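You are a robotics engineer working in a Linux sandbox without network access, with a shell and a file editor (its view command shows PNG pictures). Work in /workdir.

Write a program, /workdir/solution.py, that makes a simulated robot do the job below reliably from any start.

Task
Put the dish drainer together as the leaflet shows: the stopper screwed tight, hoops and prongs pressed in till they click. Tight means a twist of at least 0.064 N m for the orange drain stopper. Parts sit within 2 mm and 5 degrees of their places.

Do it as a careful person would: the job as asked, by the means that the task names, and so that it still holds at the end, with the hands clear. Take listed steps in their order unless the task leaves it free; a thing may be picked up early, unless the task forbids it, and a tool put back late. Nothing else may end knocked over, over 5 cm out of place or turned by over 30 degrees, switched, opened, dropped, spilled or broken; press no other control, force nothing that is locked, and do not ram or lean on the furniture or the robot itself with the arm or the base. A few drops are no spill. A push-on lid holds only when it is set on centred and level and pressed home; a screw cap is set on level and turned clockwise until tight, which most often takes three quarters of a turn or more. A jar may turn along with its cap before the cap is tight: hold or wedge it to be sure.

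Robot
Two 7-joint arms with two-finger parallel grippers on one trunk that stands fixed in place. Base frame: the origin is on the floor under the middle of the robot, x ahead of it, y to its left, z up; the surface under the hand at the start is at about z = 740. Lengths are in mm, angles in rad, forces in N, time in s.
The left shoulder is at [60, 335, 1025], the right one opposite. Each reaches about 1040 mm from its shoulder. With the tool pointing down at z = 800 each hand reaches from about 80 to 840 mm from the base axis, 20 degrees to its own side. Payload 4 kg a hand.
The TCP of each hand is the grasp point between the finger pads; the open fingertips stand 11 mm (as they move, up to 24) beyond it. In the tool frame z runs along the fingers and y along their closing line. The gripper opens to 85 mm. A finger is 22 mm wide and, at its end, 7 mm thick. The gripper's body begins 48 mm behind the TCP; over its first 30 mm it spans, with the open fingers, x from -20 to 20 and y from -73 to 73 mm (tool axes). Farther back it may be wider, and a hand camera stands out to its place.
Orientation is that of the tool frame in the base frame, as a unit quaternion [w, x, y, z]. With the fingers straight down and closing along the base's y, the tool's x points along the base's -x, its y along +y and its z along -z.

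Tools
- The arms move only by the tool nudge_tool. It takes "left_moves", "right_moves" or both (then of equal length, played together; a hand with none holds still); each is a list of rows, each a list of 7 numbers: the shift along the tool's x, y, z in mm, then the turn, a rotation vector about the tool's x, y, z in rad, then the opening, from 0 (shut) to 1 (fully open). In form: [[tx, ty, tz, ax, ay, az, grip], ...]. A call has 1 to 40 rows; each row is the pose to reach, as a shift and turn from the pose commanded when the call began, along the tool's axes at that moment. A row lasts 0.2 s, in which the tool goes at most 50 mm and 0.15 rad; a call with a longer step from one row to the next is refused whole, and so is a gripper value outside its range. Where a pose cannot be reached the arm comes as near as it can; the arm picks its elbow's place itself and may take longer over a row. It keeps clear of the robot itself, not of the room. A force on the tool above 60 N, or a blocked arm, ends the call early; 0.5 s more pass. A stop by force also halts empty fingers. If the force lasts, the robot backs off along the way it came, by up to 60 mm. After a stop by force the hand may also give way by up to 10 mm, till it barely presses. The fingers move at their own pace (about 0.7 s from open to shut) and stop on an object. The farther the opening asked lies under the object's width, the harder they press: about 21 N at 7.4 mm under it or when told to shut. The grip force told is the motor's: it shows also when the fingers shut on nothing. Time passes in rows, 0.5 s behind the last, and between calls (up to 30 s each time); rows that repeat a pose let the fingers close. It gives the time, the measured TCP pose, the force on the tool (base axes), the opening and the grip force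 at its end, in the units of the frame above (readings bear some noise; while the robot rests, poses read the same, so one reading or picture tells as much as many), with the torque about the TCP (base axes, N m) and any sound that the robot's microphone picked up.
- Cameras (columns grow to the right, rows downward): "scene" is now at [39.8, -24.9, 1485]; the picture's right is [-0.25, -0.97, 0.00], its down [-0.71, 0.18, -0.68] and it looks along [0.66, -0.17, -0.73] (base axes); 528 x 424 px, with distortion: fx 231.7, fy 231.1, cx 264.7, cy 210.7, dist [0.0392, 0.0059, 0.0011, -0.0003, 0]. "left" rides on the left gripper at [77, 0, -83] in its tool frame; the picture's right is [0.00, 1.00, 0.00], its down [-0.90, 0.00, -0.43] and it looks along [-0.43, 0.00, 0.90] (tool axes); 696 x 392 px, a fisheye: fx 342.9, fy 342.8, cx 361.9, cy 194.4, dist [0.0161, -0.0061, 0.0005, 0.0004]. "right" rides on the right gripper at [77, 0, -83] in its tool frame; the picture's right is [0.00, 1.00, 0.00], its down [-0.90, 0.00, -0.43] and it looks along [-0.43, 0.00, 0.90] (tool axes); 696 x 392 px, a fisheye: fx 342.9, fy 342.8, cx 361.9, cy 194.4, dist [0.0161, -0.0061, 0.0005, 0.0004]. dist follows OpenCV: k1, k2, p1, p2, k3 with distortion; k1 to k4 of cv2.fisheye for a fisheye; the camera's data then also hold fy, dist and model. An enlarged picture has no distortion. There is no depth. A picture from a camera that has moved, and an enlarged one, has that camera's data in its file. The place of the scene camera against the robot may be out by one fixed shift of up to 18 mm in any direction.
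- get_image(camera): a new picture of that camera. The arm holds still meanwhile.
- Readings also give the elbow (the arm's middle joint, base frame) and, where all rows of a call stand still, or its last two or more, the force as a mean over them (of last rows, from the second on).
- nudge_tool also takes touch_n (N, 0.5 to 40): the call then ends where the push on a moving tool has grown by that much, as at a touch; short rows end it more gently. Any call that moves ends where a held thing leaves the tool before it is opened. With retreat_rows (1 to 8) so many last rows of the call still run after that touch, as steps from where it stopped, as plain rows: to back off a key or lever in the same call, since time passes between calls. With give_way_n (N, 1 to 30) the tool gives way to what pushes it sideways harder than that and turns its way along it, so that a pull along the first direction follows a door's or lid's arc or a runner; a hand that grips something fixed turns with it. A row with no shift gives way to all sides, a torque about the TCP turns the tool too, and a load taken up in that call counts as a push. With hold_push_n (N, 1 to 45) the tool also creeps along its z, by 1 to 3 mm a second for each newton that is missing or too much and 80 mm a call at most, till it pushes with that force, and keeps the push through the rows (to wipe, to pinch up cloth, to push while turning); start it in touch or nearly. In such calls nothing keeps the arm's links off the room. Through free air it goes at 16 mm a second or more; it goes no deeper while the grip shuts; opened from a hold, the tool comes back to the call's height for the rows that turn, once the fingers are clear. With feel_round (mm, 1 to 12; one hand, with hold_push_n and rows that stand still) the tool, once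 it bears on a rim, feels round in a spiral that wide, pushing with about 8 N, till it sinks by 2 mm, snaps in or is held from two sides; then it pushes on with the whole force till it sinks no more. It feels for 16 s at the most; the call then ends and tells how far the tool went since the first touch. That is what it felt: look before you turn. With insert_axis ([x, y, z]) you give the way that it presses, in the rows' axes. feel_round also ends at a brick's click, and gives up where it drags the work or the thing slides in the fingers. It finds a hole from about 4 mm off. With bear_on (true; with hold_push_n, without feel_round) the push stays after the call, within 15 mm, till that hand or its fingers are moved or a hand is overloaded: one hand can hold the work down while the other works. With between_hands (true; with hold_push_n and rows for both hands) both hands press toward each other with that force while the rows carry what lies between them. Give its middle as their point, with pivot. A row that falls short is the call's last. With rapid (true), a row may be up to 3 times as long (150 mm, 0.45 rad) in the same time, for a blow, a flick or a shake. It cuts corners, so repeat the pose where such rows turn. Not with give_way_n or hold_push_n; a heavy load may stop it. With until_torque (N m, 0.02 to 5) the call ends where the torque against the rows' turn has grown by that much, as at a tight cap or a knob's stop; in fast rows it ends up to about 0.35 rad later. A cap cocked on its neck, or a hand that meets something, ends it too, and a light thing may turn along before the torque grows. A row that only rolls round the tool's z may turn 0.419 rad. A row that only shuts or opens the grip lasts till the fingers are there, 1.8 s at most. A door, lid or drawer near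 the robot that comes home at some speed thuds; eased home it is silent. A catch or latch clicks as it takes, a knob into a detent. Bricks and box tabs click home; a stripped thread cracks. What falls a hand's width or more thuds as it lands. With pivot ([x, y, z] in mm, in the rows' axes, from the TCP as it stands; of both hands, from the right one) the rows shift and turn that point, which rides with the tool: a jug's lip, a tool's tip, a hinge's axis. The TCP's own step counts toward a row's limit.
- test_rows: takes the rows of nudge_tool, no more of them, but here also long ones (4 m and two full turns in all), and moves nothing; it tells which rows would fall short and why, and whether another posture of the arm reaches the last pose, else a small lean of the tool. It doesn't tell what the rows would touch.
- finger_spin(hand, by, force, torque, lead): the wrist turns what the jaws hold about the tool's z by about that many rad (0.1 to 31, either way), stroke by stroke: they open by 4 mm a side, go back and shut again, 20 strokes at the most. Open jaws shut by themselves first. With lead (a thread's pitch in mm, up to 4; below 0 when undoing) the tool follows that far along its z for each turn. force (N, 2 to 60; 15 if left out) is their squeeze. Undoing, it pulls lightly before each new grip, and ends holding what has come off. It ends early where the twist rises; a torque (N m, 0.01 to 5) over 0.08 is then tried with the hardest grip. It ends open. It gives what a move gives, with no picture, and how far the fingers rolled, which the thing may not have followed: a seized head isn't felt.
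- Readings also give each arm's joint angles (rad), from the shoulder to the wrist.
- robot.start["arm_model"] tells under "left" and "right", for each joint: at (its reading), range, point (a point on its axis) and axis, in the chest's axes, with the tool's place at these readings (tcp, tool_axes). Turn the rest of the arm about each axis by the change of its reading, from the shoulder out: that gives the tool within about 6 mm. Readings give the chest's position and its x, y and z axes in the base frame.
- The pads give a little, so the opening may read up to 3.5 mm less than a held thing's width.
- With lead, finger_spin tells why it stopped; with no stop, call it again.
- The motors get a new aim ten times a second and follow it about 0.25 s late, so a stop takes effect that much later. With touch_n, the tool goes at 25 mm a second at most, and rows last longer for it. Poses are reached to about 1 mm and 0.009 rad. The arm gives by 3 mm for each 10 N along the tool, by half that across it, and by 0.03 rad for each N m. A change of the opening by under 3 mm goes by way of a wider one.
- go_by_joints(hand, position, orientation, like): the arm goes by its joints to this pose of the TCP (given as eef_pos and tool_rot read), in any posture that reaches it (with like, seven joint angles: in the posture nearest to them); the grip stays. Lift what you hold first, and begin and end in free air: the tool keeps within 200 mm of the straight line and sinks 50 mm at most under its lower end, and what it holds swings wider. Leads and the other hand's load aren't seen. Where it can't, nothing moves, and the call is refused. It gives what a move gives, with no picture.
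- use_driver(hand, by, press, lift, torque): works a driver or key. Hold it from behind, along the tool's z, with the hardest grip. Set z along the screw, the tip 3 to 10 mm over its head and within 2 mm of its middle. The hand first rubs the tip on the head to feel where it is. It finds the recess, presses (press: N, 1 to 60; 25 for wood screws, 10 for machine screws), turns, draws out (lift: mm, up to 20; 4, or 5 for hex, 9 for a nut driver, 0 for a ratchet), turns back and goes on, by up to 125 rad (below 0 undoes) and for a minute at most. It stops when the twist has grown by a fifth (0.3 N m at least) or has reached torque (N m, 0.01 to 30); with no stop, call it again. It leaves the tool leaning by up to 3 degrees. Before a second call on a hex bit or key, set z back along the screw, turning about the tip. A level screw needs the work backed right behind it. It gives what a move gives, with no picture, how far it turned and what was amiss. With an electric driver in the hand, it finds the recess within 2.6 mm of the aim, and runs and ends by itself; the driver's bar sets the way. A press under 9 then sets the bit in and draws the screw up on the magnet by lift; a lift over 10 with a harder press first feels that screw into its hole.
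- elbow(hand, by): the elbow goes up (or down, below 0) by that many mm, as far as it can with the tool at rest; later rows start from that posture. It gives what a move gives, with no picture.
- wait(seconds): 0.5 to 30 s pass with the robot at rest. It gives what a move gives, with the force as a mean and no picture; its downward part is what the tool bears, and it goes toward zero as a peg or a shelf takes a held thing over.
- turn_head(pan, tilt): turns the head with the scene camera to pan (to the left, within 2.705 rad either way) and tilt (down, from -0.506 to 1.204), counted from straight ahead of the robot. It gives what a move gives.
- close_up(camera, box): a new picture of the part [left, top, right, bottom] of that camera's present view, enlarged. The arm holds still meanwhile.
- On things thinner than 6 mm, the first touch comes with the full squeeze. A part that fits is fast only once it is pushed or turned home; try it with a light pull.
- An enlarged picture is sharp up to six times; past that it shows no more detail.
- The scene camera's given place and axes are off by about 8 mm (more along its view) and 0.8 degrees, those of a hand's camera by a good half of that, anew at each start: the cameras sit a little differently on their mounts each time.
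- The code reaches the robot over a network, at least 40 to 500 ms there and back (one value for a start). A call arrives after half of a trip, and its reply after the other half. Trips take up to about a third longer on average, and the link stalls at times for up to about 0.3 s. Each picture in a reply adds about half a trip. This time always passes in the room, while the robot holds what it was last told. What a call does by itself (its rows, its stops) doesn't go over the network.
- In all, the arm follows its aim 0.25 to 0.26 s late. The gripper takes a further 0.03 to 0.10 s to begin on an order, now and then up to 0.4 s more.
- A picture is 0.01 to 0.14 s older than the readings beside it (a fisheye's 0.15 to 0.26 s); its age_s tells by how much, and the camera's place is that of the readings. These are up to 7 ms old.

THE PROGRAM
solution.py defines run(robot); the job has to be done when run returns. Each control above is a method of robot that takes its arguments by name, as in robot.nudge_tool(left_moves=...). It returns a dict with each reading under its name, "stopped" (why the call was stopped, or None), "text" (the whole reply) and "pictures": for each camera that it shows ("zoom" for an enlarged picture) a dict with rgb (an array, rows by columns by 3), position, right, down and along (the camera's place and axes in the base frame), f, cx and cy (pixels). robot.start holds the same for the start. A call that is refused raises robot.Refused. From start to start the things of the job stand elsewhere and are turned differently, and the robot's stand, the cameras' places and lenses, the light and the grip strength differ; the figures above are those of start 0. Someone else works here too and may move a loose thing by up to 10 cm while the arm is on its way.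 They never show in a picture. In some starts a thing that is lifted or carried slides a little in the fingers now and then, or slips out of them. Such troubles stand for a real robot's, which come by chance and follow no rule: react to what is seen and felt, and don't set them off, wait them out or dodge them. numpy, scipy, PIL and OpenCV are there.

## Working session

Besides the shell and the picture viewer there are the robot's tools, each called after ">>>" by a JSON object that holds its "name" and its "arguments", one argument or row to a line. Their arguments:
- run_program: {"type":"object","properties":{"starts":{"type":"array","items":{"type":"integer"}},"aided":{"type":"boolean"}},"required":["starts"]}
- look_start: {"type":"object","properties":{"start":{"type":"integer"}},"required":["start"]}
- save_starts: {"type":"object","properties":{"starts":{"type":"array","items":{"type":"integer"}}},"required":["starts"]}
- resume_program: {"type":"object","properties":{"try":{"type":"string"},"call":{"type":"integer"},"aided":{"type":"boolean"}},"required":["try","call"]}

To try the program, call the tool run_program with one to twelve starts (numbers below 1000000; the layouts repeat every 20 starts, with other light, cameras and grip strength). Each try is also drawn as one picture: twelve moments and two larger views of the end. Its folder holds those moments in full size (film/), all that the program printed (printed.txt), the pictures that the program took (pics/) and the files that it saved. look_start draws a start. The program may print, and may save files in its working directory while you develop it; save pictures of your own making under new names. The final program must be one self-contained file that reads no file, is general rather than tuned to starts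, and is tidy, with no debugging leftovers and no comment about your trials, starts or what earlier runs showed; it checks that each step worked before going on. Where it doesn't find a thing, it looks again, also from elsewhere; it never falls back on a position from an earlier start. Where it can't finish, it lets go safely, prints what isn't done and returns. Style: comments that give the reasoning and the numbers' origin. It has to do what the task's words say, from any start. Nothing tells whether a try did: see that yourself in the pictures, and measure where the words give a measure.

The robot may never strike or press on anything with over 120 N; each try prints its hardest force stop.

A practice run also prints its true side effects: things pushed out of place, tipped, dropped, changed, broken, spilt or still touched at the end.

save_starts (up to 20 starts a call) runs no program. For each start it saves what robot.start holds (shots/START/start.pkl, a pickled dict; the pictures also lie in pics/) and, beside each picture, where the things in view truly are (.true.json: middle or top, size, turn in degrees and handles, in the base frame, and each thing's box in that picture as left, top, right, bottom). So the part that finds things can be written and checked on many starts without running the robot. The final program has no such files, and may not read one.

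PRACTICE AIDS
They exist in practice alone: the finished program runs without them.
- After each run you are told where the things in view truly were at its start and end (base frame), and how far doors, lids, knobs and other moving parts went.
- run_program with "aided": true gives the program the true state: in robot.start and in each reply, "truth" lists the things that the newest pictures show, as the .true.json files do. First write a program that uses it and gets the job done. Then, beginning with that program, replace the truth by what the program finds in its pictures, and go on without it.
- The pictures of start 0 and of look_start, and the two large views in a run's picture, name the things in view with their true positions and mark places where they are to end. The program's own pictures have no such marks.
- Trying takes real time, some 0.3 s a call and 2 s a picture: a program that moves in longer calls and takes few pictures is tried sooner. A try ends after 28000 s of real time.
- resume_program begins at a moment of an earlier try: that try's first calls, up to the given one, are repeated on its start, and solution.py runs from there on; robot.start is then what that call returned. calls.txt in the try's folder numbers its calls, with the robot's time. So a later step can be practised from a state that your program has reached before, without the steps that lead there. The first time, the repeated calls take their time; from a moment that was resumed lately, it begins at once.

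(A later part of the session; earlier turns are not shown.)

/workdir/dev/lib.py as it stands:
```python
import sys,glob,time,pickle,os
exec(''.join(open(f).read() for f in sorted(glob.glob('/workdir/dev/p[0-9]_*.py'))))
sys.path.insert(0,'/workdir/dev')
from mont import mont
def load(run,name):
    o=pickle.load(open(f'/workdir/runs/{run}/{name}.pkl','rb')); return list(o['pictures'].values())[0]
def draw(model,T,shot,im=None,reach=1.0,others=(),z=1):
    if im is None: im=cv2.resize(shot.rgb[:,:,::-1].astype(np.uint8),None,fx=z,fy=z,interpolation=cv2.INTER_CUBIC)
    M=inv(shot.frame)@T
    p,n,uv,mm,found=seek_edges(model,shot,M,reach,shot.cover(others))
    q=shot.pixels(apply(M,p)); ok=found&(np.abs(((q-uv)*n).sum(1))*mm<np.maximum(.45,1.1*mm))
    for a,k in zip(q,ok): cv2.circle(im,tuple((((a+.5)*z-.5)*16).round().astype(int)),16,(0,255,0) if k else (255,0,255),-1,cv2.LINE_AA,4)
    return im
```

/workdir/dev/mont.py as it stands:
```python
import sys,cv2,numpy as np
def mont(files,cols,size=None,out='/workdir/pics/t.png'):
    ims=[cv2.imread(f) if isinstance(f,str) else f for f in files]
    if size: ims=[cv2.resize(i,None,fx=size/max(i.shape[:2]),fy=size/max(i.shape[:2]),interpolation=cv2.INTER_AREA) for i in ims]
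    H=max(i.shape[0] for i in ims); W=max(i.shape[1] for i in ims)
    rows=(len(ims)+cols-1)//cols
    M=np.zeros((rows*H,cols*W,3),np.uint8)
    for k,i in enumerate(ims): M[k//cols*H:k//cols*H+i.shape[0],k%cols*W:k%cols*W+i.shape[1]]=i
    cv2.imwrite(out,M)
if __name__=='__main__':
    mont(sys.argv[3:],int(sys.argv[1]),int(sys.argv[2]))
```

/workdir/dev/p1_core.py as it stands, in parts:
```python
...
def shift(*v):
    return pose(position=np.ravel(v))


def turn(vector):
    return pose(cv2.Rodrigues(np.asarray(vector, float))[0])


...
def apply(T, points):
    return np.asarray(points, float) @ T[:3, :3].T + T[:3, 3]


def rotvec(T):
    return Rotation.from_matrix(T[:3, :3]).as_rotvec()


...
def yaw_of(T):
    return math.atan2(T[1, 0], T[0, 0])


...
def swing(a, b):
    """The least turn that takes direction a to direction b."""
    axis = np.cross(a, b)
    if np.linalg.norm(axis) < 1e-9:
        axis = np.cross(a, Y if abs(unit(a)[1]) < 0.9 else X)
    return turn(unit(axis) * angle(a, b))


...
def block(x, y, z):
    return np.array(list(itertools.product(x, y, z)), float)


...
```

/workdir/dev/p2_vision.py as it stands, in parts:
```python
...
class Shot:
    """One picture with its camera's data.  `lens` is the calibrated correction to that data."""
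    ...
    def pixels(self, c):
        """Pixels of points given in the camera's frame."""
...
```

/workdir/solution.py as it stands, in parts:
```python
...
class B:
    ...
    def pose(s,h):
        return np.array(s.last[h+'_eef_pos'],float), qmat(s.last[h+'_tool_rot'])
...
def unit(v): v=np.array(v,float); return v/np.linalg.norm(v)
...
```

```bash
cd /workdir && cat > dev/p4_arm.py <<'E'


# ---------------------------------------------------------------------------- the arm
# Link lengths and joint ranges are those of the right arm's arm_model, less a margin.

SHOULDER = np.array([60.0, -335.0, 1025.0])
UPPER_ARM, FOREARM, HAND = 420.8, 314.4, 309.5
JOINT_LOW = np.array([-2.9, 0.05, -2.9, 0.35, -2.6, 0.2, -2.85])
JOINT_HIGH = np.array([2.9, 2.1, 2.9, 2.4, 2.6, 1.95, 2.85])
SWIVEL = 0.3            # the elbow is up, and this far out from the body
DOWN = turn(Y * math.pi)
CAMERA_PITCH = math.atan2(0.43, 0.90)
MOUNT = shift(77, 0, -83) @ turn(-Y * CAMERA_PITCH) @ turn(Z * math.pi / 2)
ROW_SHIFT, ROW_TURN = 45.0, 0.14      # a row may have 50 mm and 0.15 rad


def joints_for(T):
    """The joint angles that put the tool at T, or None if the arm is too short."""
    def frame(R, about_z, about_y):
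        return R @ (turn(Z * about_z) @ turn(Y * about_y))[:3, :3]

    def polar(v):
        return math.atan2(v[1], v[0]), math.acos(np.clip(v[2], -1, 1))

    wrist = T[:3, 3] - HAND * T[:3, 2] - SHOULDER
    span = np.linalg.norm(wrist)
    if not UPPER_ARM - FOREARM < span < UPPER_ARM + FOREARM:
        return None
    u = wrist / span
    up = unit(Z - u * u[2])
    along = (UPPER_ARM ** 2 - FOREARM ** 2 + span ** 2) / (2 * span)
    elbow = along * u + math.sqrt(UPPER_ARM ** 2 - along ** 2) * (
        math.cos(SWIVEL) * up + math.sin(SWIVEL) * np.cross(u, up))
    q1, q2 = polar(elbow / UPPER_ARM)
    R = frame(np.eye(3), q1, q2)
    q3, q4 = polar(R.T @ unit(wrist - elbow))
    R = frame(R, q3, q4)
    q5, q6 = polar(R.T @ T[:3, 2])
    q7, _ = polar(-frame(R, q5, q6).T @ T[:3, 0])
    return np.array([q1, q2, -q3, q4, -q5, q6, -q7])


def reachable(T):
    q = joints_for(T)
    return q is not None and (q >= JOINT_LOW).all() and (q <= JOINT_HIGH).all()


def hand_pose(position, lean, yaw):
    """The fingers straight down, turned by yaw (0: camera toward the robot), then leant."""
    return shift(position) @ turn(lean) @ turn(Z * yaw) @ DOWN


def lean_and_yaw(T):
    lean = swing(-Z, T[:3, 2])
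    return rotvec(lean), yaw_of(inv(lean) @ T @ DOWN)


def wrapped(a):
    return (a + math.pi) % (2 * math.pi) - math.pi


def route(A, B):
    """Poses from A to B, turning that way round which keeps the wrist off its stop; or None."""
    (lean_a, yaw_a), (lean_b, yaw_b) = lean_and_yaw(A), lean_and_yaw(B)
    short = wrapped(yaw_b - yaw_a)
    for by in (short, short - math.copysign(2 * math.pi, short)):
        turning = abs(by) + np.linalg.norm(lean_b - lean_a)
        n = int(max(np.linalg.norm(B[:3, 3] - A[:3, 3]) / 40, turning / 0.13)) + 1
        path = [hand_pose(A[:3, 3] + s * (B[:3, 3] - A[:3, 3]), lean_a + s * (lean_b - lean_a), yaw_a + s * by)
                for s in np.linspace(0, 1, n + 1)]
        joints = [joints_for(T) for T in path]
        if all(q is not None for q in joints) and np.abs(np.diff(joints, axis=0)).max() < 0.8:
            return path[1:]
    return None


def read_pose(reply, side):
    w, x, y, z = reply[side + '_tool_rot']
    return pose(Rotation.from_quat([x, y, z, w]).as_matrix(), reply[side + '_eef_pos'])


def rows_through(start, poses, grip, shift_limit=ROW_SHIFT, turn_limit=ROW_TURN):
    """Rows of nudge_tool for straight moves from start through the poses."""
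    rows, last = [], start
    for T in poses:
        step = inv(last) @ T
        by, about = step[:3, 3], rotvec(step)
        n = int(max(np.linalg.norm(by) / shift_limit, np.linalg.norm(about) / turn_limit)) + 1
        for s in np.arange(1, n + 1) / n:
            M = inv(start) @ last @ shift(s * by) @ turn(s * about)
            rows.append([*map(float, M[:3, 3]), *map(float, rotvec(M)), float(grip)])
        last = T
    return rows


class Arm:
    """The right arm, with its camera."""

    def __init__(self, robot):
        self.robot, self.reply = robot, robot.start
        self.opening = FULL_OPENING
        self.bias = np.eye(4)       # from the TCP's reading to the place that the camera's data give
        self.lens = np.eye(4)
        self.optics = Shot(robot.start['pictures']['right'])
        self.snaps = 0

    def call(self, control, **arguments):
        self.reply = getattr(self.robot, control)(**arguments)
        self.snaps += sum('snap' in line or 'click' in line
                          for line in self.reply['text'].split('\n') if line.startswith('heard'))
        return self.reply['stopped']

    @property
    def tool(self):
        return read_pose(self.reply, 'right') @ self.bias

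    @property
    def gap(self):
        return self.reply['right_finger_gap']

    @property
    def force(self):
        return np.array(self.reply['right_wrist_force'], float)

    def play(self, rows, **options):
        return self.call('nudge_tool', right_moves=rows, **options)

    def still(self, count):
        return [[0.0] * 6 + [self.opening / FULL_OPENING]] * count

    def move(self, *poses, step=ROW_SHIFT, **options):
        """Straight through the poses; returns why the move was stopped, or None."""
        poses = list(poses)
        while poses:
            # One call takes 40 rows; under half a turn its rotation vectors stay unambiguous.
            start, count = self.tool, 1
            while (count < len(poses) and np.linalg.norm(rotvec(inv(start) @ poses[count])) < 2.9
                   and len(rows_through(start, poses[:count + 1], 0, step)) < 39):
                count += 1
            rows = rows_through(start, poses[:count], self.opening / FULL_OPENING, step)
            poses = poses[count - (len(rows) > 39):]
            stopped = self.play(rows[:39] + rows[:39][-1:], **options)
            if stopped:
                return stopped
        return None

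    def miss(self, T):
        """How far the tool is from T, in mm; 0.01 rad count as 1 mm."""
        off = inv(self.tool) @ T
        return max(np.linalg.norm(off[:3, 3]), 100 * np.linalg.norm(rotvec(off)))

    def settle(self, T, within=0.6):
        """The joints stick and slip by about 1 mm, so the aim is repeated till it is met."""
        for _ in range(4):
            if self.miss(T) > within:
                self.move(T)

    def by_joints(self, T):
        x, y, z, w = Rotation.from_matrix(T[:3, :3]).as_quat()
        return self.call('go_by_joints', hand='right', position=T[:3, 3].tolist(),
                         orientation=[float(w), float(x), float(y), float(z)], like=joints_for(T).tolist())

    def open_to(self, gap):
        self.opening = float(np.clip(gap, 0, FULL_OPENING))
        self.play(self.still(2))

    def shot(self, reply, name):
        shot = Shot(reply['pictures'][name], self.lens, MOUNT, self.gap)
        self.bias = inv(read_pose(self.reply, 'right')) @ shot.tool
        return shot

    def picture(self):
        return self.shot(self.robot.get_image(camera='right'), 'right')

    def close_up(self, points, least=120):
        """An enlarged square picture that holds the points, at least `least` pixels of the view."""
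        uv = self.optics.pixels(apply(inv(self.tool @ MOUNT @ self.lens), points))
        size = np.array([self.optics.width, self.optics.height])
        side = int(np.clip(np.ptp(uv, axis=0).max() + 24, least, size.min()))
        corner = np.clip((uv.min(0) + uv.max(0) - side) / 2, 0, size - side).astype(int).tolist()
        return self.shot(self.robot.close_up(camera='right', box=corner + [c + side for c in corner]), 'zoom')
E
cat > dev/collect.py <<'E'

import pickle
def view_pose(target, lean, yaw, distance):
    aim = apply(MOUNT, distance*np.array([0,-math.sin(0.2),math.cos(0.2)]))
    extras = sorted(itertools.product(np.arange(-4,5)*0.15, repeat=2), key=np.linalg.norm)
    for e in extras:
        L = np.r_[np.array(lean)+e,0]
        if np.linalg.norm(L)>0.85: continue
        for dy in (0,0.4,-0.4):
            T = shift(target) @ hand_pose((0,0,0), L, yaw+dy) @ shift(-aim)
            w = T[:3,3]-HAND*T[:3,2]
            if reachable(T) and 200<w[0]<max(T[0,3]+40,600) and w[1]>min(T[1,3]-40,-600): return T
def go(arm,T):
    p=route(arm.tool,T); t=arm.reply['t']
    if p is None: print('by joints'); arm.by_joints(T)
    else: s=arm.move(*p)
    q=joints_for(T)
    print('go',np.round(T[:3,3]),np.round(lean_and_yaw(T)[0][:2],2),round(lean_and_yaw(T)[1],2),'miss',round(arm.miss(T),1),'dt',round(arm.reply['t']-t,1),'dq',np.round(np.array(arm.reply['right_joint angles'])-q,2),arm.reply['stopped'])
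def run(robot):
    arm=Arm(robot); data=[]; known={}
    def note(o):
        for t in o.get('truth',[]): known.setdefault(t['name'],{})[tuple(np.round(np.array(t['centre'])/15))]=t
    note(robot.start)
    orig=arm.shot
    def shot(reply,name):
        note(reply); data.append(dict(tag=tag,picture=reply['pictures'][name],truth=reply.get('truth'),reading=arm.reply['right_eef_pos']+arm.reply['right_tool_rot'],gap=arm.gap)); return orig(reply,name)
    arm.shot=shot
    L=read_pose(robot.start,'left')
    arm.call('nudge_tool',left_moves=rows_through(L,[pose(L[:3,:3],(340,580,1120))],1.0))
    P=lambda n:[np.array(t['centre'],float) for k,v in known.items() if n in k and 'board' not in k for t in v.values()]
    tag='over'; go(arm,view_pose((520,-240,740),(0,0.15),0,480)); arm.picture()
    b=P('base')[-1]
    for k,(lean,yaw) in enumerate([((0.5,0.1),0),((0,0.55),-1.2),((-0.5,0.1),-2.4),((0,0),-3.6),((0.35,0.35),-4.8)]):
        tag=f'cal{k}'; go(arm,view_pose(b,lean,yaw,300)); arm.picture(); arm.close_up(b+block((-130,130),(-130,130),(0,)))
    for k,(tg,lean,yaw) in enumerate([((b[0]-30,b[1]+340,770),(0.5,0),-4.4),((b[0]-30,b[1]+340,770),(0,0.45),-3.14),((b[0]-60,b[1]-300,770),(-0.1,0.3),-1.9),((b[0]-60,b[1]-300,770),(-0.5,0),-0.9)]):
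        tag=f'sur{k}'; go(arm,view_pose(tg,lean,yaw,400)); arm.picture()
    for n in ['stopper','holder','divider','prong','hoop']:
        p=min(P(n),key=lambda p:abs(p[1])) if n in('prong','hoop') else P(n)[-1]
        tag=n; T=view_pose(p,(0,0),0 if n!='hoop' else -3.1,985-p[2]); go(arm,T); arm.picture(); arm.close_up(p+block((-40,40),(-40,40),(-45,45)))
    pickle.dump(data,open('data.pkl','wb'))
E
cat dev/p[0-9]_*.py dev/collect.py > solution.py
python3 - <<'E'
import sys; sys.path.insert(0,'/workdir/dev')
from lib import *
exec(open('/workdir/dev/collect.py').read())
print(np.round(MOUNT,4))
d=pickle.load(open(f'/workdir/shots/18/start.pkl','rb')); print(joints_for(read_pose(d,'right')), d['right_joint angles'])
from_ = read_pose(d,'right')
for b in [(699,-230,751),(391,-167,751),(500,-334,751)]:
  A=from_
  for tg,lean,yaw,dist in [((520,-240,740),(0,0.15),0,480)]+[(b,l,y,300) for l,y in [((0.5,0.1),0),((0,0.55),-1.2),((-0.5,0.1),-2.4),((0,0),-3.6),((0.35,0.35),-4.8)]]+[(*a,400) for a in [((b[0]-30,b[1]+340,770),(0.5,0),-4.4),((b[0]-30,b[1]+340,770),(0,0.45),-3.14),((b[0]-60,b[1]-300,770),(-0.1,0.3),-1.9),((b[0]-60,b[1]-300,770),(-0.5,0),-0.9)]]:
    t=time.time(); T=view_pose(tg,lean,yaw,dist); r=route(A,T); A=T
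    print(np.round(T[:3,3]),np.round(T[:3,3]-HAND*T[:3,2]),np.round(lean_and_yaw(T)[0],2),np.round(joints_for(T),2),r and len(r),round(time.time()-t,2))
E
```

```text
[[  0.      -0.9023  -0.4311  77.    ]
 [  1.       0.       0.       0.    ]
 [  0.      -0.4311   0.9023 -83.    ]
 [  0.       0.       0.       1.    ]]
[-0.23154293  0.38714183 -0.68134795  1.47409783  0.24618618  1.3651229
  2.67824679] [-0.463, 0.559, -1.141, 1.452, 0.506, 1.452, 2.461]
[ 538. -240. 1124.] [ 584. -240. 1430.] [0.   0.15 0.  ] [-0.01  0.58 -0.44  0.86  0.19  1.88  2.81] 3 0.0
[ 693. -328.  934.] [ 678. -477. 1205.] [ 0.5  -0.05  0.  ] [-0.37  0.92 -0.36  0.93 -0.22  1.35 -2.55] 50 0.01
[ 690. -234.  959.] [ 675. -234. 1268.] [-0.   -0.05  0.  ] [ 0.02  0.85 -0.37  0.87  0.3   1.41  1.63] 40 0.01
[ 686. -161.  947.] [ 671.  -55. 1237.] [-0.35 -0.05  0.  ] [ 0.34  1.03 -0.34  0.59  0.61  1.69  0.23] 12 0.0
[ 695. -228.  959.] [ 695. -228. 1268.] [0. 0. 0.] [ 0.05  0.92 -0.36  0.72  0.28  1.53 -0.74] 12 0.0
[ 710. -298.  947.] [ 725. -404. 1238.] [0.35 0.05 0.  ] [-0.19  1.01 -0.34  0.62 -0.06  1.59 -1.66] 12 0.0
[ 675.  -53. 1028.] [ 675. -202. 1300.] [0.5 0.  0. ] [ 0.09  0.86 -0.36  0.74 -0.2   1.42 -1.56] 7 0.0
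[ 689.  -23. 1045.] [ 689. -157. 1323.] [0.45 0.   0.  ] [ 0.21  0.97 -0.33  0.43 -0.14  1.6  -0.39] 11 0.01
[ 646. -480. 1072.] [ 646. -450. 1379.] [-0.1  0.   0. ] [-0.32  0.76 -0.38  0.68  0.36  1.72  1.34] 14 0.0
[ 626. -370. 1030.] [ 626. -221. 1302.] [-0.5 -0.   0. ] [ 0.01  0.71 -0.42  1.04  0.74  1.63  1.86] 11 0.0
[ 538. -240. 1124.] [ 584. -240. 1430.] [0.   0.15 0.  ] [-0.01  0.58 -0.44  0.86  0.19  1.88  2.81] 3 0.0
[ 415. -265.  933.] [ 444. -413. 1203.] [0.5 0.1 0. ] [-0.68  0.46 -0.66  1.92 -0.26  1.   -2.53] 50 0.01
[ 473. -171.  942.] [ 594. -171. 1227.] [-0.   0.4  0. ] [ 0.07  0.73 -0.43  1.28  0.11  1.56  1.46] 41 0.01
[408. -70. 934.] [ 438.   78. 1204.] [-0.5  0.1  0. ] [ 0.61  0.75 -0.42  1.3   0.47  1.64 -0.34] 14 0.0
[ 387. -165.  959.] [ 387. -165. 1268.] [0. 0. 0.] [-0.18  0.33 -0.86  1.88  0.29  1.06 -1.25] 14 0.0
[ 461. -233.  935.] [ 565. -337. 1208.] [0.35 0.35 0.  ] [-0.3   0.64 -0.48  1.52 -0.11  1.34 -1.76] 14 0.0
[ 367.   10. 1028.] [ 367. -139. 1300.] [0.5 0.  0. ] [-0.18  0.29 -0.95  1.83 -0.18  0.81 -1.87] 7 0.0
[ 468.  121. 1051.] [ 560.   75. 1344.] [0.15 0.3  0.  ] [ 0.63  0.95 -0.33  0.4  -0.06  1.91 -1.25] 11 0.0
[ 427. -418. 1056.] [ 518. -388. 1350.] [-0.1  0.3  0. ] [-0.52  0.43 -0.62  1.41  0.31  1.69  1.13] 15 0.0
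[ 318. -307. 1030.] [ 318. -158. 1302.] [-0.5 -0.   0. ] [-0.52  0.23 -1.33  1.96  0.55  1.54  1.26] 12 0.0
[ 538. -240. 1124.] [ 584. -240. 1430.] [0.   0.15 0.  ] [-0.01  0.58 -0.44  0.86  0.19  1.88  2.81] 3 0.0
[ 524. -433.  932.] [ 554. -582. 1202.] [0.5 0.1 0. ] [-0.7   0.74 -0.43  1.34 -0.15  1.38 -2.76] 53 0.01
[ 522. -338.  958.] [ 553. -338. 1266.] [-0.   0.1  0. ] [-0.33  0.55 -0.53  1.48  0.27  1.29  1.71] 43 0.02
[ 517. -237.  934.] [ 547.  -89. 1204.] [-0.5  0.1  0. ] [ 0.23  0.72 -0.44  1.37  0.62  1.54 -0.04] 14 0.0
[ 496. -332.  959.] [ 496. -332. 1268.] [0. 0. 0.] [-0.44  0.45 -0.64  1.67  0.29  1.12 -0.74] 14 0.0
[ 539. -401.  944.] [ 600. -507. 1229.] [0.35 0.2  0.  ] [-0.53  0.74 -0.42  1.24 -0.03  1.47 -1.09] 10 0.0
[ 476. -157. 1028.] [ 476. -306. 1300.] [0.5 0.  0. ] [-0.45  0.38 -0.73  1.67 -0.27  1.08 -1.37] 7 0.0
[ 536.    6. 1069.] [ 582.    6. 1375.] [-0.    0.15  0.  ] [ 0.5   0.87 -0.35  0.48  0.17  1.94 -0.69] 14 0.0
[ 492. -585. 1067.] [ 538. -554. 1372.] [-0.1   0.15  0.  ] [-0.68  0.56 -0.48  1.1   0.38  1.66  1.5 ] 15 0.0
[ 427. -474. 1030.] [ 427. -325. 1302.] [-0.5 -0.   0. ] [-0.71  0.3  -0.94  1.82  0.75  1.35  1.77] 11 0.0
```

```bash
cd /workdir && python3 - <<'E'
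s=open('dev/p4_arm.py').read()
s=s.replace('''    """The fingers straight down, turned by yaw (0: camera toward the robot), then leant."""
    return shift(position) @ turn(lean) @ turn(Z * yaw) @ DOWN''','''    """Fingers down and turned by yaw (0: camera toward the robot); the wrist leans to (x, y)."""
    return shift(position) @ turn((-lean[1], lean[0], 0)) @ turn(Z * yaw) @ DOWN''')
s=s.replace('''    return rotvec(lean), yaw_of(inv(lean) @ T @ DOWN)''','''    return np.cross(rotvec(lean), Z)[:2], yaw_of(inv(lean) @ T @ DOWN)''')
open('dev/p4_arm.py','w').write(s)
s=open('dev/collect.py').read()
s=s.replace("L = np.r_[np.array(lean)+e,0]","L = np.array(lean)+e")
s=s.replace("(520,-240,740),(0,0.15),0,480","(520,-240,740),(-0.1,0),-0.1,480")
s=s.replace("[((0.5,0.1),0),((0,0.55),-1.2),((-0.5,0.1),-2.4),((0,0),-3.6),((0.35,0.35),-4.8)]","[((-0.1,0.5),-0.2),((-0.55,0),-1.3),((0,0),-2.4),((-0.35,0.35),-3.5),((-0.1,-0.55),-4.9)]")
s=s.replace("(0.5,0),-4.4)","(0,-0.5),-4.4)").replace("(0,0.45),-3.14)","(-0.5,-0.1),-3.14)").replace("(-0.1,0.3),-1.9)","(-0.35,0),-2.2)").replace("(-0.5,0),-0.9)","(0,0.5),-0.9)")
s=s.replace("0 if n!='hoop' else -3.1","-0.3 if n not in('hoop','prong') else -3.1")
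open('dev/collect.py','w').write(s)
E
cat dev/p[0-9]_*.py dev/collect.py > solution.py
```

```text
(no output)
```

>>> {"name": "run_program", "arguments": {
  "starts": [0,5,11,12],
  "aided": true
}}

```text
start 0: the program ran to its end; ended at 55 s after 41 calls; force stops 0; side effects: none; picture: runs/009_start0/film.png
truly, at the start (base frame, mm): teal drainer base middle [699.0, -230.0, 751.0], turned 67.0 degrees; white cutlery holder middle [752.0, -514.0, 781.0], turned 131.0 degrees; orange cutlery divider middle [562.0, -495.0, 793.0], turned -88.0 degrees; white plate hoop middle [612.0, 213.0, 791.0], turned -85.0 degrees; white plate hoop middle [615.0, 172.0, 791.0], turned -85.0 degrees; white plate hoop middle [619.0, 130.0, 791.0], turned -85.0 degrees; white plate hoop middle [622.0, 88.0, 791.0], turned -85.0 degrees; white plate hoop middle [625.0, 46.0, 791.0], turned -85.0 degrees; white plate hoop middle [629.0, 4.0, 791.0], turned -85.0 degrees; orange glass prong middle [518.0, 191.0, 797.0], turned 95.0 degrees; orange glass prong middle [523.0, 131.0, 797.0], turned 95.0 degrees; orange glass prong middle [528.0, 71.0, 797.0], turned 95.0 degrees; orange glass prong middle [533.0, 12.0, 797.0], turned 95.0 degrees; orange drain stopper middle [489.0, -401.0, 754.0], turned 13.0 degrees; hoop board middle [585.0, 106.0, 750.0], turned -85.0 degrees; dish cloth middle [566.0, 444.0, 740.0], its own corners [[439.0, 574.0, 741.0], [434.0, 325.0, 741.0], [687.0, 318.0, 741.0], [691.0, 567.0, 741.0]], 100% lying open
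truly, at the end (base frame, mm): teal drainer base middle [699.0, -230.0, 751.0], turned 67.0 degrees; white cutlery holder middle [752.0, -514.0, 781.0], turned 131.0 degrees; orange cutlery divider middle [562.0, -495.0, 793.0], turned -88.0 degrees; white plate hoop middle [612.0, 213.0, 791.0], turned -85.0 degrees; white plate hoop middle [615.0, 172.0, 791.0], turned -85.0 degrees; white plate hoop middle [619.0, 130.0, 791.0], turned -85.0 degrees; white plate hoop middle [622.0, 88.0, 791.0], turned -85.0 degrees; white plate hoop middle [625.0, 46.0, 791.0], turned -85.0 degrees; white plate hoop middle [629.0, 4.0, 791.0], turned -85.0 degrees; orange glass prong middle [518.0, 191.0, 797.0], turned 95.0 degrees; orange glass prong middle [523.0, 131.0, 797.0], turned 95.0 degrees; orange glass prong middle [528.0, 71.0, 797.0], turned 95.0 degrees; orange glass prong middle [533.0, 12.0, 797.0], turned 95.0 degrees; orange drain stopper middle [489.0, -401.0, 754.0], turned 13.0 degrees; hoop board middle [585.0, 106.0, 750.0], turned -85.0 degrees; dish drainer leaflet middle [983.0, -205.0, 873.0], turned -90.0 degrees
go [ 442. -236. 1117.] [-0.1  0. ] -0.1 miss 3.0 dt 1.4 dq [ 0.25 -0.05  0.38 -0.02 -0.1  -0.02  0.13] None
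go [ 683. -131.  933.] [-0.1  0.5] -0.2 miss 3.5 dt 2.9 dq [-0.03  0.01 -0.08  0.01  0.07  0.   -0.02] None
go [ 591. -234.  929.] [-0.55  0.  ] -1.3 miss 1.9 dt 3.9 dq [ 0.29 -0.06  0.41 -0.   -0.32 -0.15  0.28] None
go [ 696. -233.  959.] [0. 0.] -2.4 miss 1.9 dt 3.7 dq [ 0.03 -0.01  0.11  0.01 -0.09 -0.02  0.05] None
go [ 626. -159.  932.] [-0.35  0.35] 2.78 miss 0.8 dt 3.7 dq [ 0.36 -0.03  0.66  0.01 -0.45 -0.19  0.3 ] None
go [ 680. -335.  929.] [-0.1  -0.55] 1.38 miss 1.0 dt 4.7 dq [ 0.16 -0.02  0.39 -0.01 -0.3   0.09  0.18] None
go [ 675.  -53. 1028.] [ 0.  -0.5] 1.88 miss 5.6 dt 3.4 dq [ 0.1  -0.02  0.32  0.   -0.26  0.03  0.11] None
go [ 541.   80. 1046.] [-0.5 -0.1] -3.14 miss 5.4 dt 4.7 dq [ 0.3  -0.05  0.55  0.03 -0.36 -0.12  0.23] None
go [ 546. -514. 1061.] [-0.35  0.  ] -2.2 miss 1.0 dt 4.0 dq [ 0.54 -0.07  0.79 -0.   -0.36  0.    0.32] None
go [ 626. -370. 1030.] [-0.   0.5] -0.9 miss 2.8 dt 4.0 dq [ 0.14 -0.02  0.32 -0.   -0.18 -0.08  0.11] None
go [ 509. -407.  895.] [0. 0.] -0.3 miss 2.3 dt 2.7 dq [ 0.07 -0.01  0.13 -0.01 -0.07 -0.03  0.08] None
go [ 756. -532.  898.] [-0.15  0.  ] -0.7 miss 3.7 dt 3.4 dq [ 0.01  0.01  0.05 -0.01 -0.05 -0.    0.03] None
go [ 585. -515.  896.] [0. 0.] -0.7 miss 1.8 dt 2.1 dq [ 0.06 -0.    0.13 -0.02 -0.09 -0.01  0.08] None
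go [502.  11. 896.] [0. 0.] -3.1 miss 2.7 dt 4.9 dq [ 0.38 -0.03  0.71  0.02 -0.52 -0.02  0.38] None
go [599.   3. 896.] [0. 0.] -3.1 miss 1.5 dt 1.7 dq [ 0.24 -0.03  0.64  0.03 -0.51 -0.02  0.28] None

start 5: the program ran to its end; ended at 63 s after 41 calls; force stops 0; side effects: none; picture: runs/009_start5/film.png
truly, at the start (base frame, mm): teal drainer base middle [409.0, -186.0, 751.0], turned 179.0 degrees; white cutlery holder middle [408.0, -478.0, 785.0], turned -128.0 degrees; orange cutlery divider middle [333.0, -386.0, 793.0], turned -98.0 degrees; white plate hoop middle [426.0, 263.0, 791.0], turned -83.0 degrees; white plate hoop middle [431.0, 222.0, 791.0], turned -83.0 degrees; white plate hoop middle [436.0, 180.0, 791.0], turned -83.0 degrees; white plate hoop middle [441.0, 138.0, 791.0], turned -83.0 degrees; white plate hoop middle [446.0, 96.0, 791.0], turned -83.0 degrees; white plate hoop middle [451.0, 55.0, 791.0], turned -83.0 degrees; orange glass prong middle [334.0, 237.0, 797.0], turned 97.0 degrees; orange glass prong middle [341.0, 178.0, 797.0], turned 97.0 degrees; orange glass prong middle [348.0, 118.0, 797.0], turned 97.0 degrees; orange glass prong middle [354.0, 59.0, 797.0], turned 97.0 degrees; orange drain stopper middle [386.0, -326.0, 753.0], turned -15.0 degrees; hoop board middle [404.0, 155.0, 750.0], turned -83.0 degrees; dish drainer leaflet middle [783.0, -234.0, 873.0], turned -96.0 degrees
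truly, at the end (base frame, mm): teal drainer base middle [409.0, -186.0, 751.0], turned 179.0 degrees; white cutlery holder middle [408.0, -478.0, 785.0], turned -128.0 degrees; orange cutlery divider middle [333.0, -386.0, 793.0], turned -98.0 degrees; white plate hoop middle [426.0, 263.0, 791.0], turned -83.0 degrees; white plate hoop middle [431.0, 222.0, 791.0], turned -83.0 degrees; white plate hoop middle [436.0, 180.0, 791.0], turned -83.0 degrees; white plate hoop middle [441.0, 138.0, 791.0], turned -83.0 degrees; white plate hoop middle [446.0, 96.0, 791.0], turned -83.0 degrees; white plate hoop middle [451.0, 55.0, 791.0], turned -83.0 degrees; orange glass prong middle [334.0, 237.0, 797.0], turned 97.0 degrees; orange glass prong middle [341.0, 178.0, 797.0], turned 97.0 degrees; orange glass prong middle [348.0, 118.0, 797.0], turned 97.0 degrees; orange glass prong middle [354.0, 59.0, 797.0], turned 97.0 degrees; orange drain stopper middle [386.0, -326.0, 753.0], turned -15.0 degrees; hoop board middle [404.0, 155.0, 750.0], turned -83.0 degrees; dish cloth middle [366.0, 494.0, 740.0], its own corners [[238.0, 624.0, 741.0], [234.0, 375.0, 741.0], [487.0, 368.0, 741.0], [491.0, 618.0, 741.0]], 100% lying open
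go [ 442. -236. 1117.] [-0.1  0. ] -0.1 miss 1.7 dt 1.8 dq [ 0.24 -0.04  0.36 -0.01 -0.09 -0.03  0.12] None
go [393. -87. 933.] [-0.1  0.5] -0.2 miss 2.5 dt 2.8 dq [-0.09  0.04 -0.14 -0.01  0.07  0.05 -0.05] None
go [ 329. -190.  943.] [-0.4  0. ] -1.3 miss 1.3 dt 4.5 dq [ 1.16 -0.27  1.41 -0.01 -0.35 -0.21  0.44] None
go [ 406. -189.  959.] [0. 0.] -2.4 miss 1.7 dt 4.3 dq [ 0.39 -0.08  0.56  0.   -0.21 -0.04  0.26] None
go [ 336. -115.  932.] [-0.35  0.35] 2.78 miss 2.7 dt 4.4 dq [ 0.45 -0.08  0.61  0.01 -0.17 -0.16  0.21] None
go [ 390. -291.  929.] [-0.1  -0.55] 1.38 miss 1.0 dt 5.6 dq [ 0.91 -0.08  1.18  0.   -0.35  0.24  0.43] None
go [ 385.   -9. 1028.] [ 0.  -0.5] 1.88 miss 1.2 dt 3.6 dq [ 0.72 -0.1   0.95  0.01 -0.35  0.11  0.34] None
go [ 338.  124. 1071.] [-0.2 -0.1] -3.14 miss 1.0 dt 4.2 dq [ 0.24 -0.05  0.42  0.02 -0.21 -0.06  0.16] None
go [ 305. -476. 1072.] [-0.2  0. ] -2.6 miss 5.1 dt 4.7 dq [ 3.47 -0.64  3.34 -0.    0.16  0.05 -0.17] None
go [ 336. -326. 1030.] [-0.   0.5] -0.9 miss 1.9 dt 5.0 dq [ 1.52 -0.15  1.79  0.02 -0.17 -0.17  0.31] None
go [ 406. -332.  895.] [0. 0.] -0.3 miss 2.1 dt 3.3 dq [ 0.93 -0.07  1.21  0.01 -0.53 -0.03  0.6 ] None
go [ 430. -496.  896.] [0. 0.] -0.7 miss 2.0 dt 2.9 dq [ 0.51 -0.06  0.72 -0.01 -0.4  -0.04  0.41] None
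go [ 362. -395.  896.] [0. 0.] -0.3 miss 1.0 dt 2.6 dq [ 0.67 -0.1   0.86 -0.01 -0.34 -0.05  0.4 ] None
go [323.  58. 896.] [0. 0.] -3.1 miss 1.0 dt 6.4 dq [ 0.5  -0.05  0.78  0.02 -0.49 -0.03  0.44] None
go [421.  54. 896.] [0. 0.] -3.1 miss 0.8 dt 2.4 dq [ 0.41 -0.04  0.73  0.03 -0.51 -0.04  0.42] None

start 11: the program ran to its end; ended at 75 s after 43 calls; force stops 0; side effects: none; picture: runs/009_start11/film.png
truly, at the start (base frame, mm): teal drainer base middle [417.0, -297.0, 751.0], turned 156.0 degrees; white cutlery holder middle [412.0, -701.0, 782.0], turned 129.0 degrees; orange cutlery divider middle [336.0, -536.0, 793.0], turned -106.0 degrees; white plate hoop middle [411.0, 179.0, 791.0], turned -86.0 degrees; white plate hoop middle [414.0, 137.0, 791.0], turned -86.0 degrees; white plate hoop middle [417.0, 95.0, 791.0], turned -86.0 degrees; white plate hoop middle [420.0, 54.0, 791.0], turned -86.0 degrees; white plate hoop middle [423.0, 12.0, 791.0], turned -86.0 degrees; white plate hoop middle [426.0, -30.0, 791.0], turned -86.0 degrees; orange glass prong middle [317.0, 157.0, 797.0], turned 94.0 degrees; orange glass prong middle [322.0, 98.0, 797.0], turned 94.0 degrees; orange glass prong middle [326.0, 38.0, 797.0], turned 94.0 degrees; orange glass prong middle [330.0, -22.0, 797.0], turned 94.0 degrees; orange drain stopper middle [237.0, -550.0, 754.0], turned -101.0 degrees; hoop board middle [384.0, 72.0, 750.0], turned -86.0 degrees; orange t-shirt middle [661.0, 379.0, 775.0], its own corners (two of the hem, then the upper outer ends) [[633.0, 345.0, 746.0], [644.0, 403.0, 745.0], [629.0, 465.0, 745.0], [698.0, 331.0, 745.0]], the middle of its top edge [677.0, 436.0, 766.0], 20% lying open
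truly, at the end (base frame, mm): teal drainer base middle [417.0, -297.0, 751.0], turned 156.0 degrees; orange cutlery divider middle [336.0, -536.0, 793.0], turned -106.0 degrees; white plate hoop middle [411.0, 179.0, 791.0], turned -86.0 degrees; white plate hoop middle [414.0, 137.0, 791.0], turned -86.0 degrees; white plate hoop middle [417.0, 95.0, 791.0], turned -86.0 degrees; white plate hoop middle [420.0, 54.0, 791.0], turned -86.0 degrees; white plate hoop middle [423.0, 12.0, 791.0], turned -86.0 degrees; white plate hoop middle [426.0, -30.0, 791.0], turned -86.0 degrees; orange glass prong middle [317.0, 157.0, 797.0], turned 94.0 degrees; orange glass prong middle [322.0, 98.0, 797.0], turned 94.0 degrees; orange glass prong middle [326.0, 38.0, 797.0], turned 94.0 degrees; orange glass prong middle [330.0, -22.0, 797.0], turned 94.0 degrees; orange drain stopper middle [237.0, -550.0, 754.0], turned -101.0 degrees; hoop board middle [384.0, 72.0, 750.0], turned -86.0 degrees; dish cloth middle [366.0, 394.0, 740.0], its own corners [[238.0, 524.0, 741.0], [234.0, 275.0, 741.0], [487.0, 268.0, 741.0], [491.0, 518.0, 741.0]], 100% lying open
go [ 442. -236. 1117.] [-0.1  0. ] -0.1 miss 0.6 dt 1.8 dq [-0.1   0.24 -0.39 -0.03  0.28  0.11 -0.25] None
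go [ 401. -198.  933.] [-0.1  0.5] -0.2 miss 1.5 dt 2.5 dq [-0.24  0.16 -0.41 -0.01  0.18  0.17 -0.19] None
go [ 367. -301.  953.] [-0.25  0.  ] -1.3 miss 1.8 dt 4.7 dq [ 0.36 -0.27  0.67 -0.02 -0.5  -0.08  0.64] None
go [ 414. -300.  959.] [0. 0.] -2.4 miss 0.8 dt 4.2 dq [ 0.08 -0.    0.13 -0.02 -0.03 -0.01  0.07] None
go [ 344. -226.  932.] [-0.35  0.35] 2.78 miss 0.8 dt 4.7 dq [ 0.29 -0.08  0.41 -0.01 -0.08 -0.12  0.15] None
go [ 398. -402.  929.] [-0.1  -0.55] 1.38 miss 1.4 dt 5.7 dq [ 0.41 -0.07  0.58 -0.   -0.22  0.1   0.27] None
go [ 393. -120. 1028.] [ 0.  -0.5] 1.88 miss 2.5 dt 3.7 dq [ 0.55 -0.1   0.73 -0.01 -0.22  0.09  0.25] None
go [ 346.   13. 1071.] [-0.2 -0.1] -3.14 miss 1.5 dt 4.4 dq [ 0.17 -0.04  0.28 -0.   -0.1  -0.03  0.11] None
go [ 308. -581. 1071.] [-0.2  0. ] -2.2 miss 1.9 dt 4.9 dq [ 2.06 -0.19  2.31  0.   -0.25  0.02  0.31] None
go [ 344. -437. 1030.] [-0.   0.5] -0.9 miss 1.2 dt 4.6 dq [ 1.38 -0.2   1.61  0.   -0.15 -0.17  0.25] None
go [ 258. -548.  895.] [0. 0.] 0.1 miss 0.6 dt 11.7 dq [ 1.32 -0.09  1.61  0.01 -0.54 -0.04  0.66] None
go [ 439. -698.  896.] [0. 0.] 0.1 miss 1.6 dt 3.2 dq [ 0.56  0.01  0.98 -0.01 -0.69  0.02  0.55] None
go [ 366. -533.  896.] [0. 0.] 0.1 miss 1.6 dt 3.2 dq [ 0.98 -0.05  1.31  0.01 -0.62 -0.02  0.68] None
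go [299. -23. 896.] [0. 0.] -3.1 miss 1.1 dt 7.9 dq [ 0.2  -0.05  0.31  0.   -0.18 -0.04  0.19] None
go [393.  11. 896.] [0. 0.] -3.1 miss 1.0 dt 2.8 dq [ 0.11 -0.03  0.2   0.01 -0.13 -0.04  0.13] None

start 12: the program ran to its end; ended at 55 s after 41 calls; force stops 0; side effects: none; picture: runs/009_start12/film.png
truly, at the start (base frame, mm): teal drainer base middle [465.0, -210.0, 751.0], turned -81.0 degrees; white cutlery holder middle [382.0, -500.0, 785.0], turned 3.0 degrees; orange cutlery divider middle [327.0, -517.0, 793.0], turned -74.0 degrees; white plate hoop middle [444.0, 211.0, 791.0], turned -100.0 degrees; white plate hoop middle [437.0, 169.0, 791.0], turned -100.0 degrees; white plate hoop middle [429.0, 128.0, 791.0], turned -100.0 degrees; white plate hoop middle [422.0, 87.0, 791.0], turned -100.0 degrees; white plate hoop middle [414.0, 45.0, 791.0], turned -100.0 degrees; white plate hoop middle [407.0, 4.0, 791.0], turned -100.0 degrees; orange glass prong middle [348.0, 213.0, 797.0], turned 80.0 degrees; orange glass prong middle [337.0, 154.0, 797.0], turned 80.0 degrees; orange glass prong middle [327.0, 94.0, 797.0], turned 80.0 degrees; orange glass prong middle [316.0, 35.0, 797.0], turned 80.0 degrees; orange drain stopper middle [501.0, -508.0, 752.0], turned -107.0 degrees; orange t-shirt middle [661.0, 429.0, 775.0], its own corners (two of the hem, then the upper outer ends) [[633.0, 395.0, 746.0], [644.0, 453.0, 745.0], [629.0, 515.0, 745.0], [698.0, 381.0, 745.0]], the middle of its top edge [677.0, 485.0, 766.0], 20% lying open; blue washing tub middle [650.0, 430.0, 775.0], turned -90.0 degrees
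truly, at the end (base frame, mm): teal drainer base middle [465.0, -210.0, 751.0], turned -81.0 degrees; white cutlery holder middle [382.0, -500.0, 785.0], turned 3.0 degrees; orange cutlery divider middle [327.0, -517.0, 793.0], turned -74.0 degrees; white plate hoop middle [444.0, 211.0, 791.0], turned -100.0 degrees; white plate hoop middle [437.0, 169.0, 791.0], turned -100.0 degrees; white plate hoop middle [429.0, 128.0, 791.0], turned -100.0 degrees; white plate hoop middle [422.0, 87.0, 791.0], turned -100.0 degrees; white plate hoop middle [414.0, 45.0, 791.0], turned -100.0 degrees; white plate hoop middle [407.0, 4.0, 791.0], turned -100.0 degrees; orange glass prong middle [348.0, 213.0, 797.0], turned 80.0 degrees; orange glass prong middle [337.0, 154.0, 797.0], turned 80.0 degrees; orange glass prong middle [327.0, 94.0, 797.0], turned 80.0 degrees; orange glass prong middle [316.0, 35.0, 797.0], turned 80.0 degrees; hoop board middle [391.0, 113.0, 750.0], turned -100.0 degrees; dish drainer leaflet middle [764.0, -83.0, 873.0], turned -80.0 degrees; dish cloth middle [366.0, 444.0, 740.0], its own corners [[239.0, 574.0, 741.0], [234.0, 325.0, 741.0], [487.0, 318.0, 741.0], [491.0, 567.0, 741.0]], 100% lying open
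go [ 442. -236. 1117.] [-0.1  0. ] -0.1 miss 0.5 dt 1.5 dq [ 0.04  0.02  0.06 -0.02  0.01 -0.01  0.03] None
go [ 449. -111.  933.] [-0.1  0.5] -0.2 miss 2.3 dt 2.5 dq [-0.14  0.08 -0.25 -0.01  0.14  0.09 -0.11] None
go [ 385. -214.  943.] [-0.4  0. ] -1.3 miss 1.5 dt 4.1 dq [ 0.73 -0.18  0.94 -0.01 -0.36 -0.18  0.42] None
go [ 462. -213.  959.] [0. 0.] -2.4 miss 0.9 dt 3.9 dq [ 0.15 -0.03  0.23 -0.01 -0.1  -0.03  0.11] None
go [ 392. -139.  932.] [-0.35  0.35] 2.78 miss 1.2 dt 4.1 dq [ 0.39 -0.07  0.54  0.   -0.17 -0.16  0.2 ] None
go [ 446. -315.  929.] [-0.1  -0.55] 1.38 miss 0.8 dt 5.0 dq [ 0.5  -0.07  0.7  -0.   -0.3   0.16  0.33] None
go [ 441.  -33. 1028.] [ 0.  -0.5] 1.88 miss 3.8 dt 3.1 dq [ 0.4  -0.07  0.57  0.01 -0.25  0.07  0.24] None
go [ 350.  100. 1062.] [-0.35 -0.1 ] -3.14 miss 2.7 dt 4.0 dq [ 0.22 -0.05  0.35  0.   -0.16 -0.07  0.13] None
go [ 312. -539. 1060.] [-0.35 -0.15] -2.2 miss 3.1 dt 4.4 dq [ 3.49 -0.89  2.97  0.01  0.57  0.07 -0.66] None
go [ 392. -350. 1030.] [-0.   0.5] -0.9 miss 1.2 dt 4.4 dq [ 1.65 -0.01  2.09  0.03 -0.37 -0.26  0.52] None
go [ 517. -521.  895.] [0. 0.] -0.7 miss 2.2 dt 2.7 dq [ 0.56 -0.03  0.9   0.   -0.59 -0.01  0.51] None
go [ 404. -518.  896.] [0. 0.] -0.7 miss 0.7 dt 2.0 dq [ 0.65 -0.07  0.89  0.01 -0.46 -0.05  0.48] None
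go [ 350. -537.  896.] [0. 0.] -0.7 miss 1.0 dt 1.9 dq [ 0.54 -0.08  0.73 -0.   -0.35 -0.05  0.39] None
go [285.  34. 896.] [0. 0.] -3.1 miss 4.2 dt 5.5 dq [ 0.89 -0.01  1.29  0.04 -0.74  0.01  0.72] None
go [377.   3. 896.] [0. 0.] -3.1 miss 1.6 dt 2.0 dq [ 0.8   0.01  1.23  0.03 -0.76  0.02  0.7 ] None
```

```bash
cd /workdir; ls runs; cat runs/009*/printed.txt | head -40
```

```text
002_start3
003_start3
004_start3
005_start3
006_start3
007_start3
008_start3
009_start0
009_start11
009_start12
009_start5
go [ 442. -236. 1117.] [-0.1  0. ] -0.1 miss 3.0 dt 1.4 dq [ 0.25 -0.05  0.38 -0.02 -0.1  -0.02  0.13] None
go [ 683. -131.  933.] [-0.1  0.5] -0.2 miss 3.5 dt 2.9 dq [-0.03  0.01 -0.08  0.01  0.07  0.   -0.02] None
go [ 591. -234.  929.] [-0.55  0.  ] -1.3 miss 1.9 dt 3.9 dq [ 0.29 -0.06  0.41 -0.   -0.32 -0.15  0.28] None
go [ 696. -233.  959.] [0. 0.] -2.4 miss 1.9 dt 3.7 dq [ 0.03 -0.01  0.11  0.01 -0.09 -0.02  0.05] None
go [ 626. -159.  932.] [-0.35  0.35] 2.78 miss 0.8 dt 3.7 dq [ 0.36 -0.03  0.66  0.01 -0.45 -0.19  0.3 ] None
go [ 680. -335.  929.] [-0.1  -0.55] 1.38 miss 1.0 dt 4.7 dq [ 0.16 -0.02  0.39 -0.01 -0.3   0.09  0.18] None
go [ 675.  -53. 1028.] [ 0.  -0.5] 1.88 miss 5.6 dt 3.4 dq [ 0.1  -0.02  0.32  0.   -0.26  0.03  0.11] None
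go [ 541.   80. 1046.] [-0.5 -0.1] -3.14 miss 5.4 dt 4.7 dq [ 0.3  -0.05  0.55  0.03 -0.36 -0.12  0.23] None
go [ 546. -514. 1061.] [-0.35  0.  ] -2.2 miss 1.0 dt 4.0 dq [ 0.54 -0.07  0.79 -0.   -0.36  0.    0.32] None
go [ 626. -370. 1030.] [-0.   0.5] -0.9 miss 2.8 dt 4.0 dq [ 0.14 -0.02  0.32 -0.   -0.18 -0.08  0.11] None
go [ 509. -407.  895.] [0. 0.] -0.3 miss 2.3 dt 2.7 dq [ 0.07 -0.01  0.13 -0.01 -0.07 -0.03  0.08] None
go [ 756. -532.  898.] [-0.15  0.  ] -0.7 miss 3.7 dt 3.4 dq [ 0.01  0.01  0.05 -0.01 -0.05 -0.    0.03] None
go [ 585. -515.  896.] [0. 0.] -0.7 miss 1.8 dt 2.1 dq [ 0.06 -0.    0.13 -0.02 -0.09 -0.01  0.08] None
go [502.  11. 896.] [0. 0.] -3.1 miss 2.7 dt 4.9 dq [ 0.38 -0.03  0.71  0.02 -0.52 -0.02  0.38] None
go [599.   3. 896.] [0. 0.] -3.1 miss 1.5 dt 1.7 dq [ 0.24 -0.03  0.64  0.03 -0.51 -0.02  0.28] None
go [ 442. -236. 1117.] [-0.1  0. ] -0.1 miss 0.6 dt 1.8 dq [-0.1   0.24 -0.39 -0.03  0.28  0.11 -0.25] None
go [ 401. -198.  933.] [-0.1  0.5] -0.2 miss 1.5 dt 2.5 dq [-0.24  0.16 -0.41 -0.01  0.18  0.17 -0.19] None
go [ 367. -301.  953.] [-0.25  0.  ] -1.3 miss 1.8 dt 4.7 dq [ 0.36 -0.27  0.67 -0.02 -0.5  -0.08  0.64] None
go [ 414. -300.  959.] [0. 0.] -2.4 miss 0.8 dt 4.2 dq [ 0.08 -0.    0.13 -0.02 -0.03 -0.01  0.07] None
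go [ 344. -226.  932.] [-0.35  0.35] 2.78 miss 0.8 dt 4.7 dq [ 0.29 -0.08  0.41 -0.01 -0.08 -0.12  0.15] None
go [ 398. -402.  929.] [-0.1  -0.55] 1.38 miss 1.4 dt 5.7 dq [ 0.41 -0.07  0.58 -0.   -0.22  0.1   0.27] None
go [ 393. -120. 1028.] [ 0.  -0.5] 1.88 miss 2.5 dt 3.7 dq [ 0.55 -0.1   0.73 -0.01 -0.22  0.09  0.25] None
go [ 346.   13. 1071.] [-0.2 -0.1] -3.14 miss 1.5 dt 4.4 dq [ 0.17 -0.04  0.28 -0.   -0.1  -0.03  0.11] None
go [ 308. -581. 1071.] [-0.2  0. ] -2.2 miss 1.9 dt 4.9 dq [ 2.06 -0.19  2.31  0.   -0.25  0.02  0.31] None
go [ 344. -437. 1030.] [-0.   0.5] -0.9 miss 1.2 dt 4.6 dq [ 1.38 -0.2   1.61  0.   -0.15 -0.17  0.25] None
go [ 258. -548.  895.] [0. 0.] 0.1 miss 0.6 dt 11.7 dq [ 1.32 -0.09  1.61  0.01 -0.54 -0.04  0.66] None
go [ 439. -698.  896.] [0. 0.] 0.1 miss 1.6 dt 3.2 dq [ 0.56  0.01  0.98 -0.01 -0.69  0.02  0.55] None
go [ 366. -533.  896.] [0. 0.] 0.1 miss 1.6 dt 3.2 dq [ 0.98 -0.05  1.31  0.01 -0.62 -0.02  0.68] None
go [299. -23. 896.] [0. 0.] -3.1 miss 1.1 dt 7.9 dq [ 0.2  -0.05  0.31  0.   -0.18 -0.04  0.19] None
go [393.  11. 896.] [0. 0.] -3.1 miss 1.0 dt 2.8 dq [ 0.11 -0.03  0.2   0.01 -0.13 -0.04  0.13] None
go [ 442. -236. 1117.] [-0.1  0. ] -0.1 miss 0.5 dt 1.5 dq [ 0.04  0.02  0.06 -0.02  0.01 -0.01  0.03] None
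go [ 449. -111.  933.] [-0.1  0.5] -0.2 miss 2.3 dt 2.5 dq [-0.14  0.08 -0.25 -0.01  0.14  0.09 -0.11] None
go [ 385. -214.  943.] [-0.4  0. ] -1.3 miss 1.5 dt 4.1 dq [ 0.73 -0.18  0.94 -0.01 -0.36 -0.18  0.42] None
go [ 462. -213.  959.] [0. 0.] -2.4 miss 0.9 dt 3.9 dq [ 0.15 -0.03  0.23 -0.01 -0.1  -0.03  0.11] None
go [ 392. -139.  932.] [-0.35  0.35] 2.78 miss 1.2 dt 4.1 dq [ 0.39 -0.07  0.54  0.   -0.17 -0.16  0.2 ] None
go [ 446. -315.  929.] [-0.1  -0.55] 1.38 miss 0.8 dt 5.0 dq [ 0.5  -0.07  0.7  -0.   -0.3   0.16  0.33] None
go [ 441.  -33. 1028.] [ 0.  -0.5] 1.88 miss 3.8 dt 3.1 dq [ 0.4  -0.07  0.57  0.01 -0.25  0.07  0.24] None
go [ 350.  100. 1062.] [-0.35 -0.1 ] -3.14 miss 2.7 dt 4.0 dq [ 0.22 -0.05  0.35  0.   -0.16 -0.07  0.13] None
go [ 312. -539. 1060.] [-0.35 -0.15] -2.2 miss 3.1 dt 4.4 dq [ 3.49 -0.89  2.97  0.01  0.57  0.07 -0.66] None
go [ 392. -350. 1030.] [-0.   0.5] -0.9 miss 1.2 dt 4.4 dq [ 1.65 -0.01  2.09  0.03 -0.37 -0.26  0.52] None
```

```bash
cd /workdir && cat >> dev/lib.py <<'E'
def dataset(run):
    return pickle.load(open(f'/workdir/runs/{run}/data.pkl','rb'))
def bgr(p): return np.ascontiguousarray((p.rgb if isinstance(p,Shot) else p['rgb'])[:,:,::-1]).astype(np.uint8)
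E
cd dev && python3 - <<'E'
from lib import *
ims=[]
D=[dataset(f'009_start{s}') for s in (0,5,11,12)]
for tag in ['over','cal1','sur0','sur1','sur2','sur3']:
  for d in D[0:3]:
    ims.append(bgr([x for x in d if x['tag']==tag][0]['picture']))
mont(ims,3,600)
E
```

```text
(no output)
```

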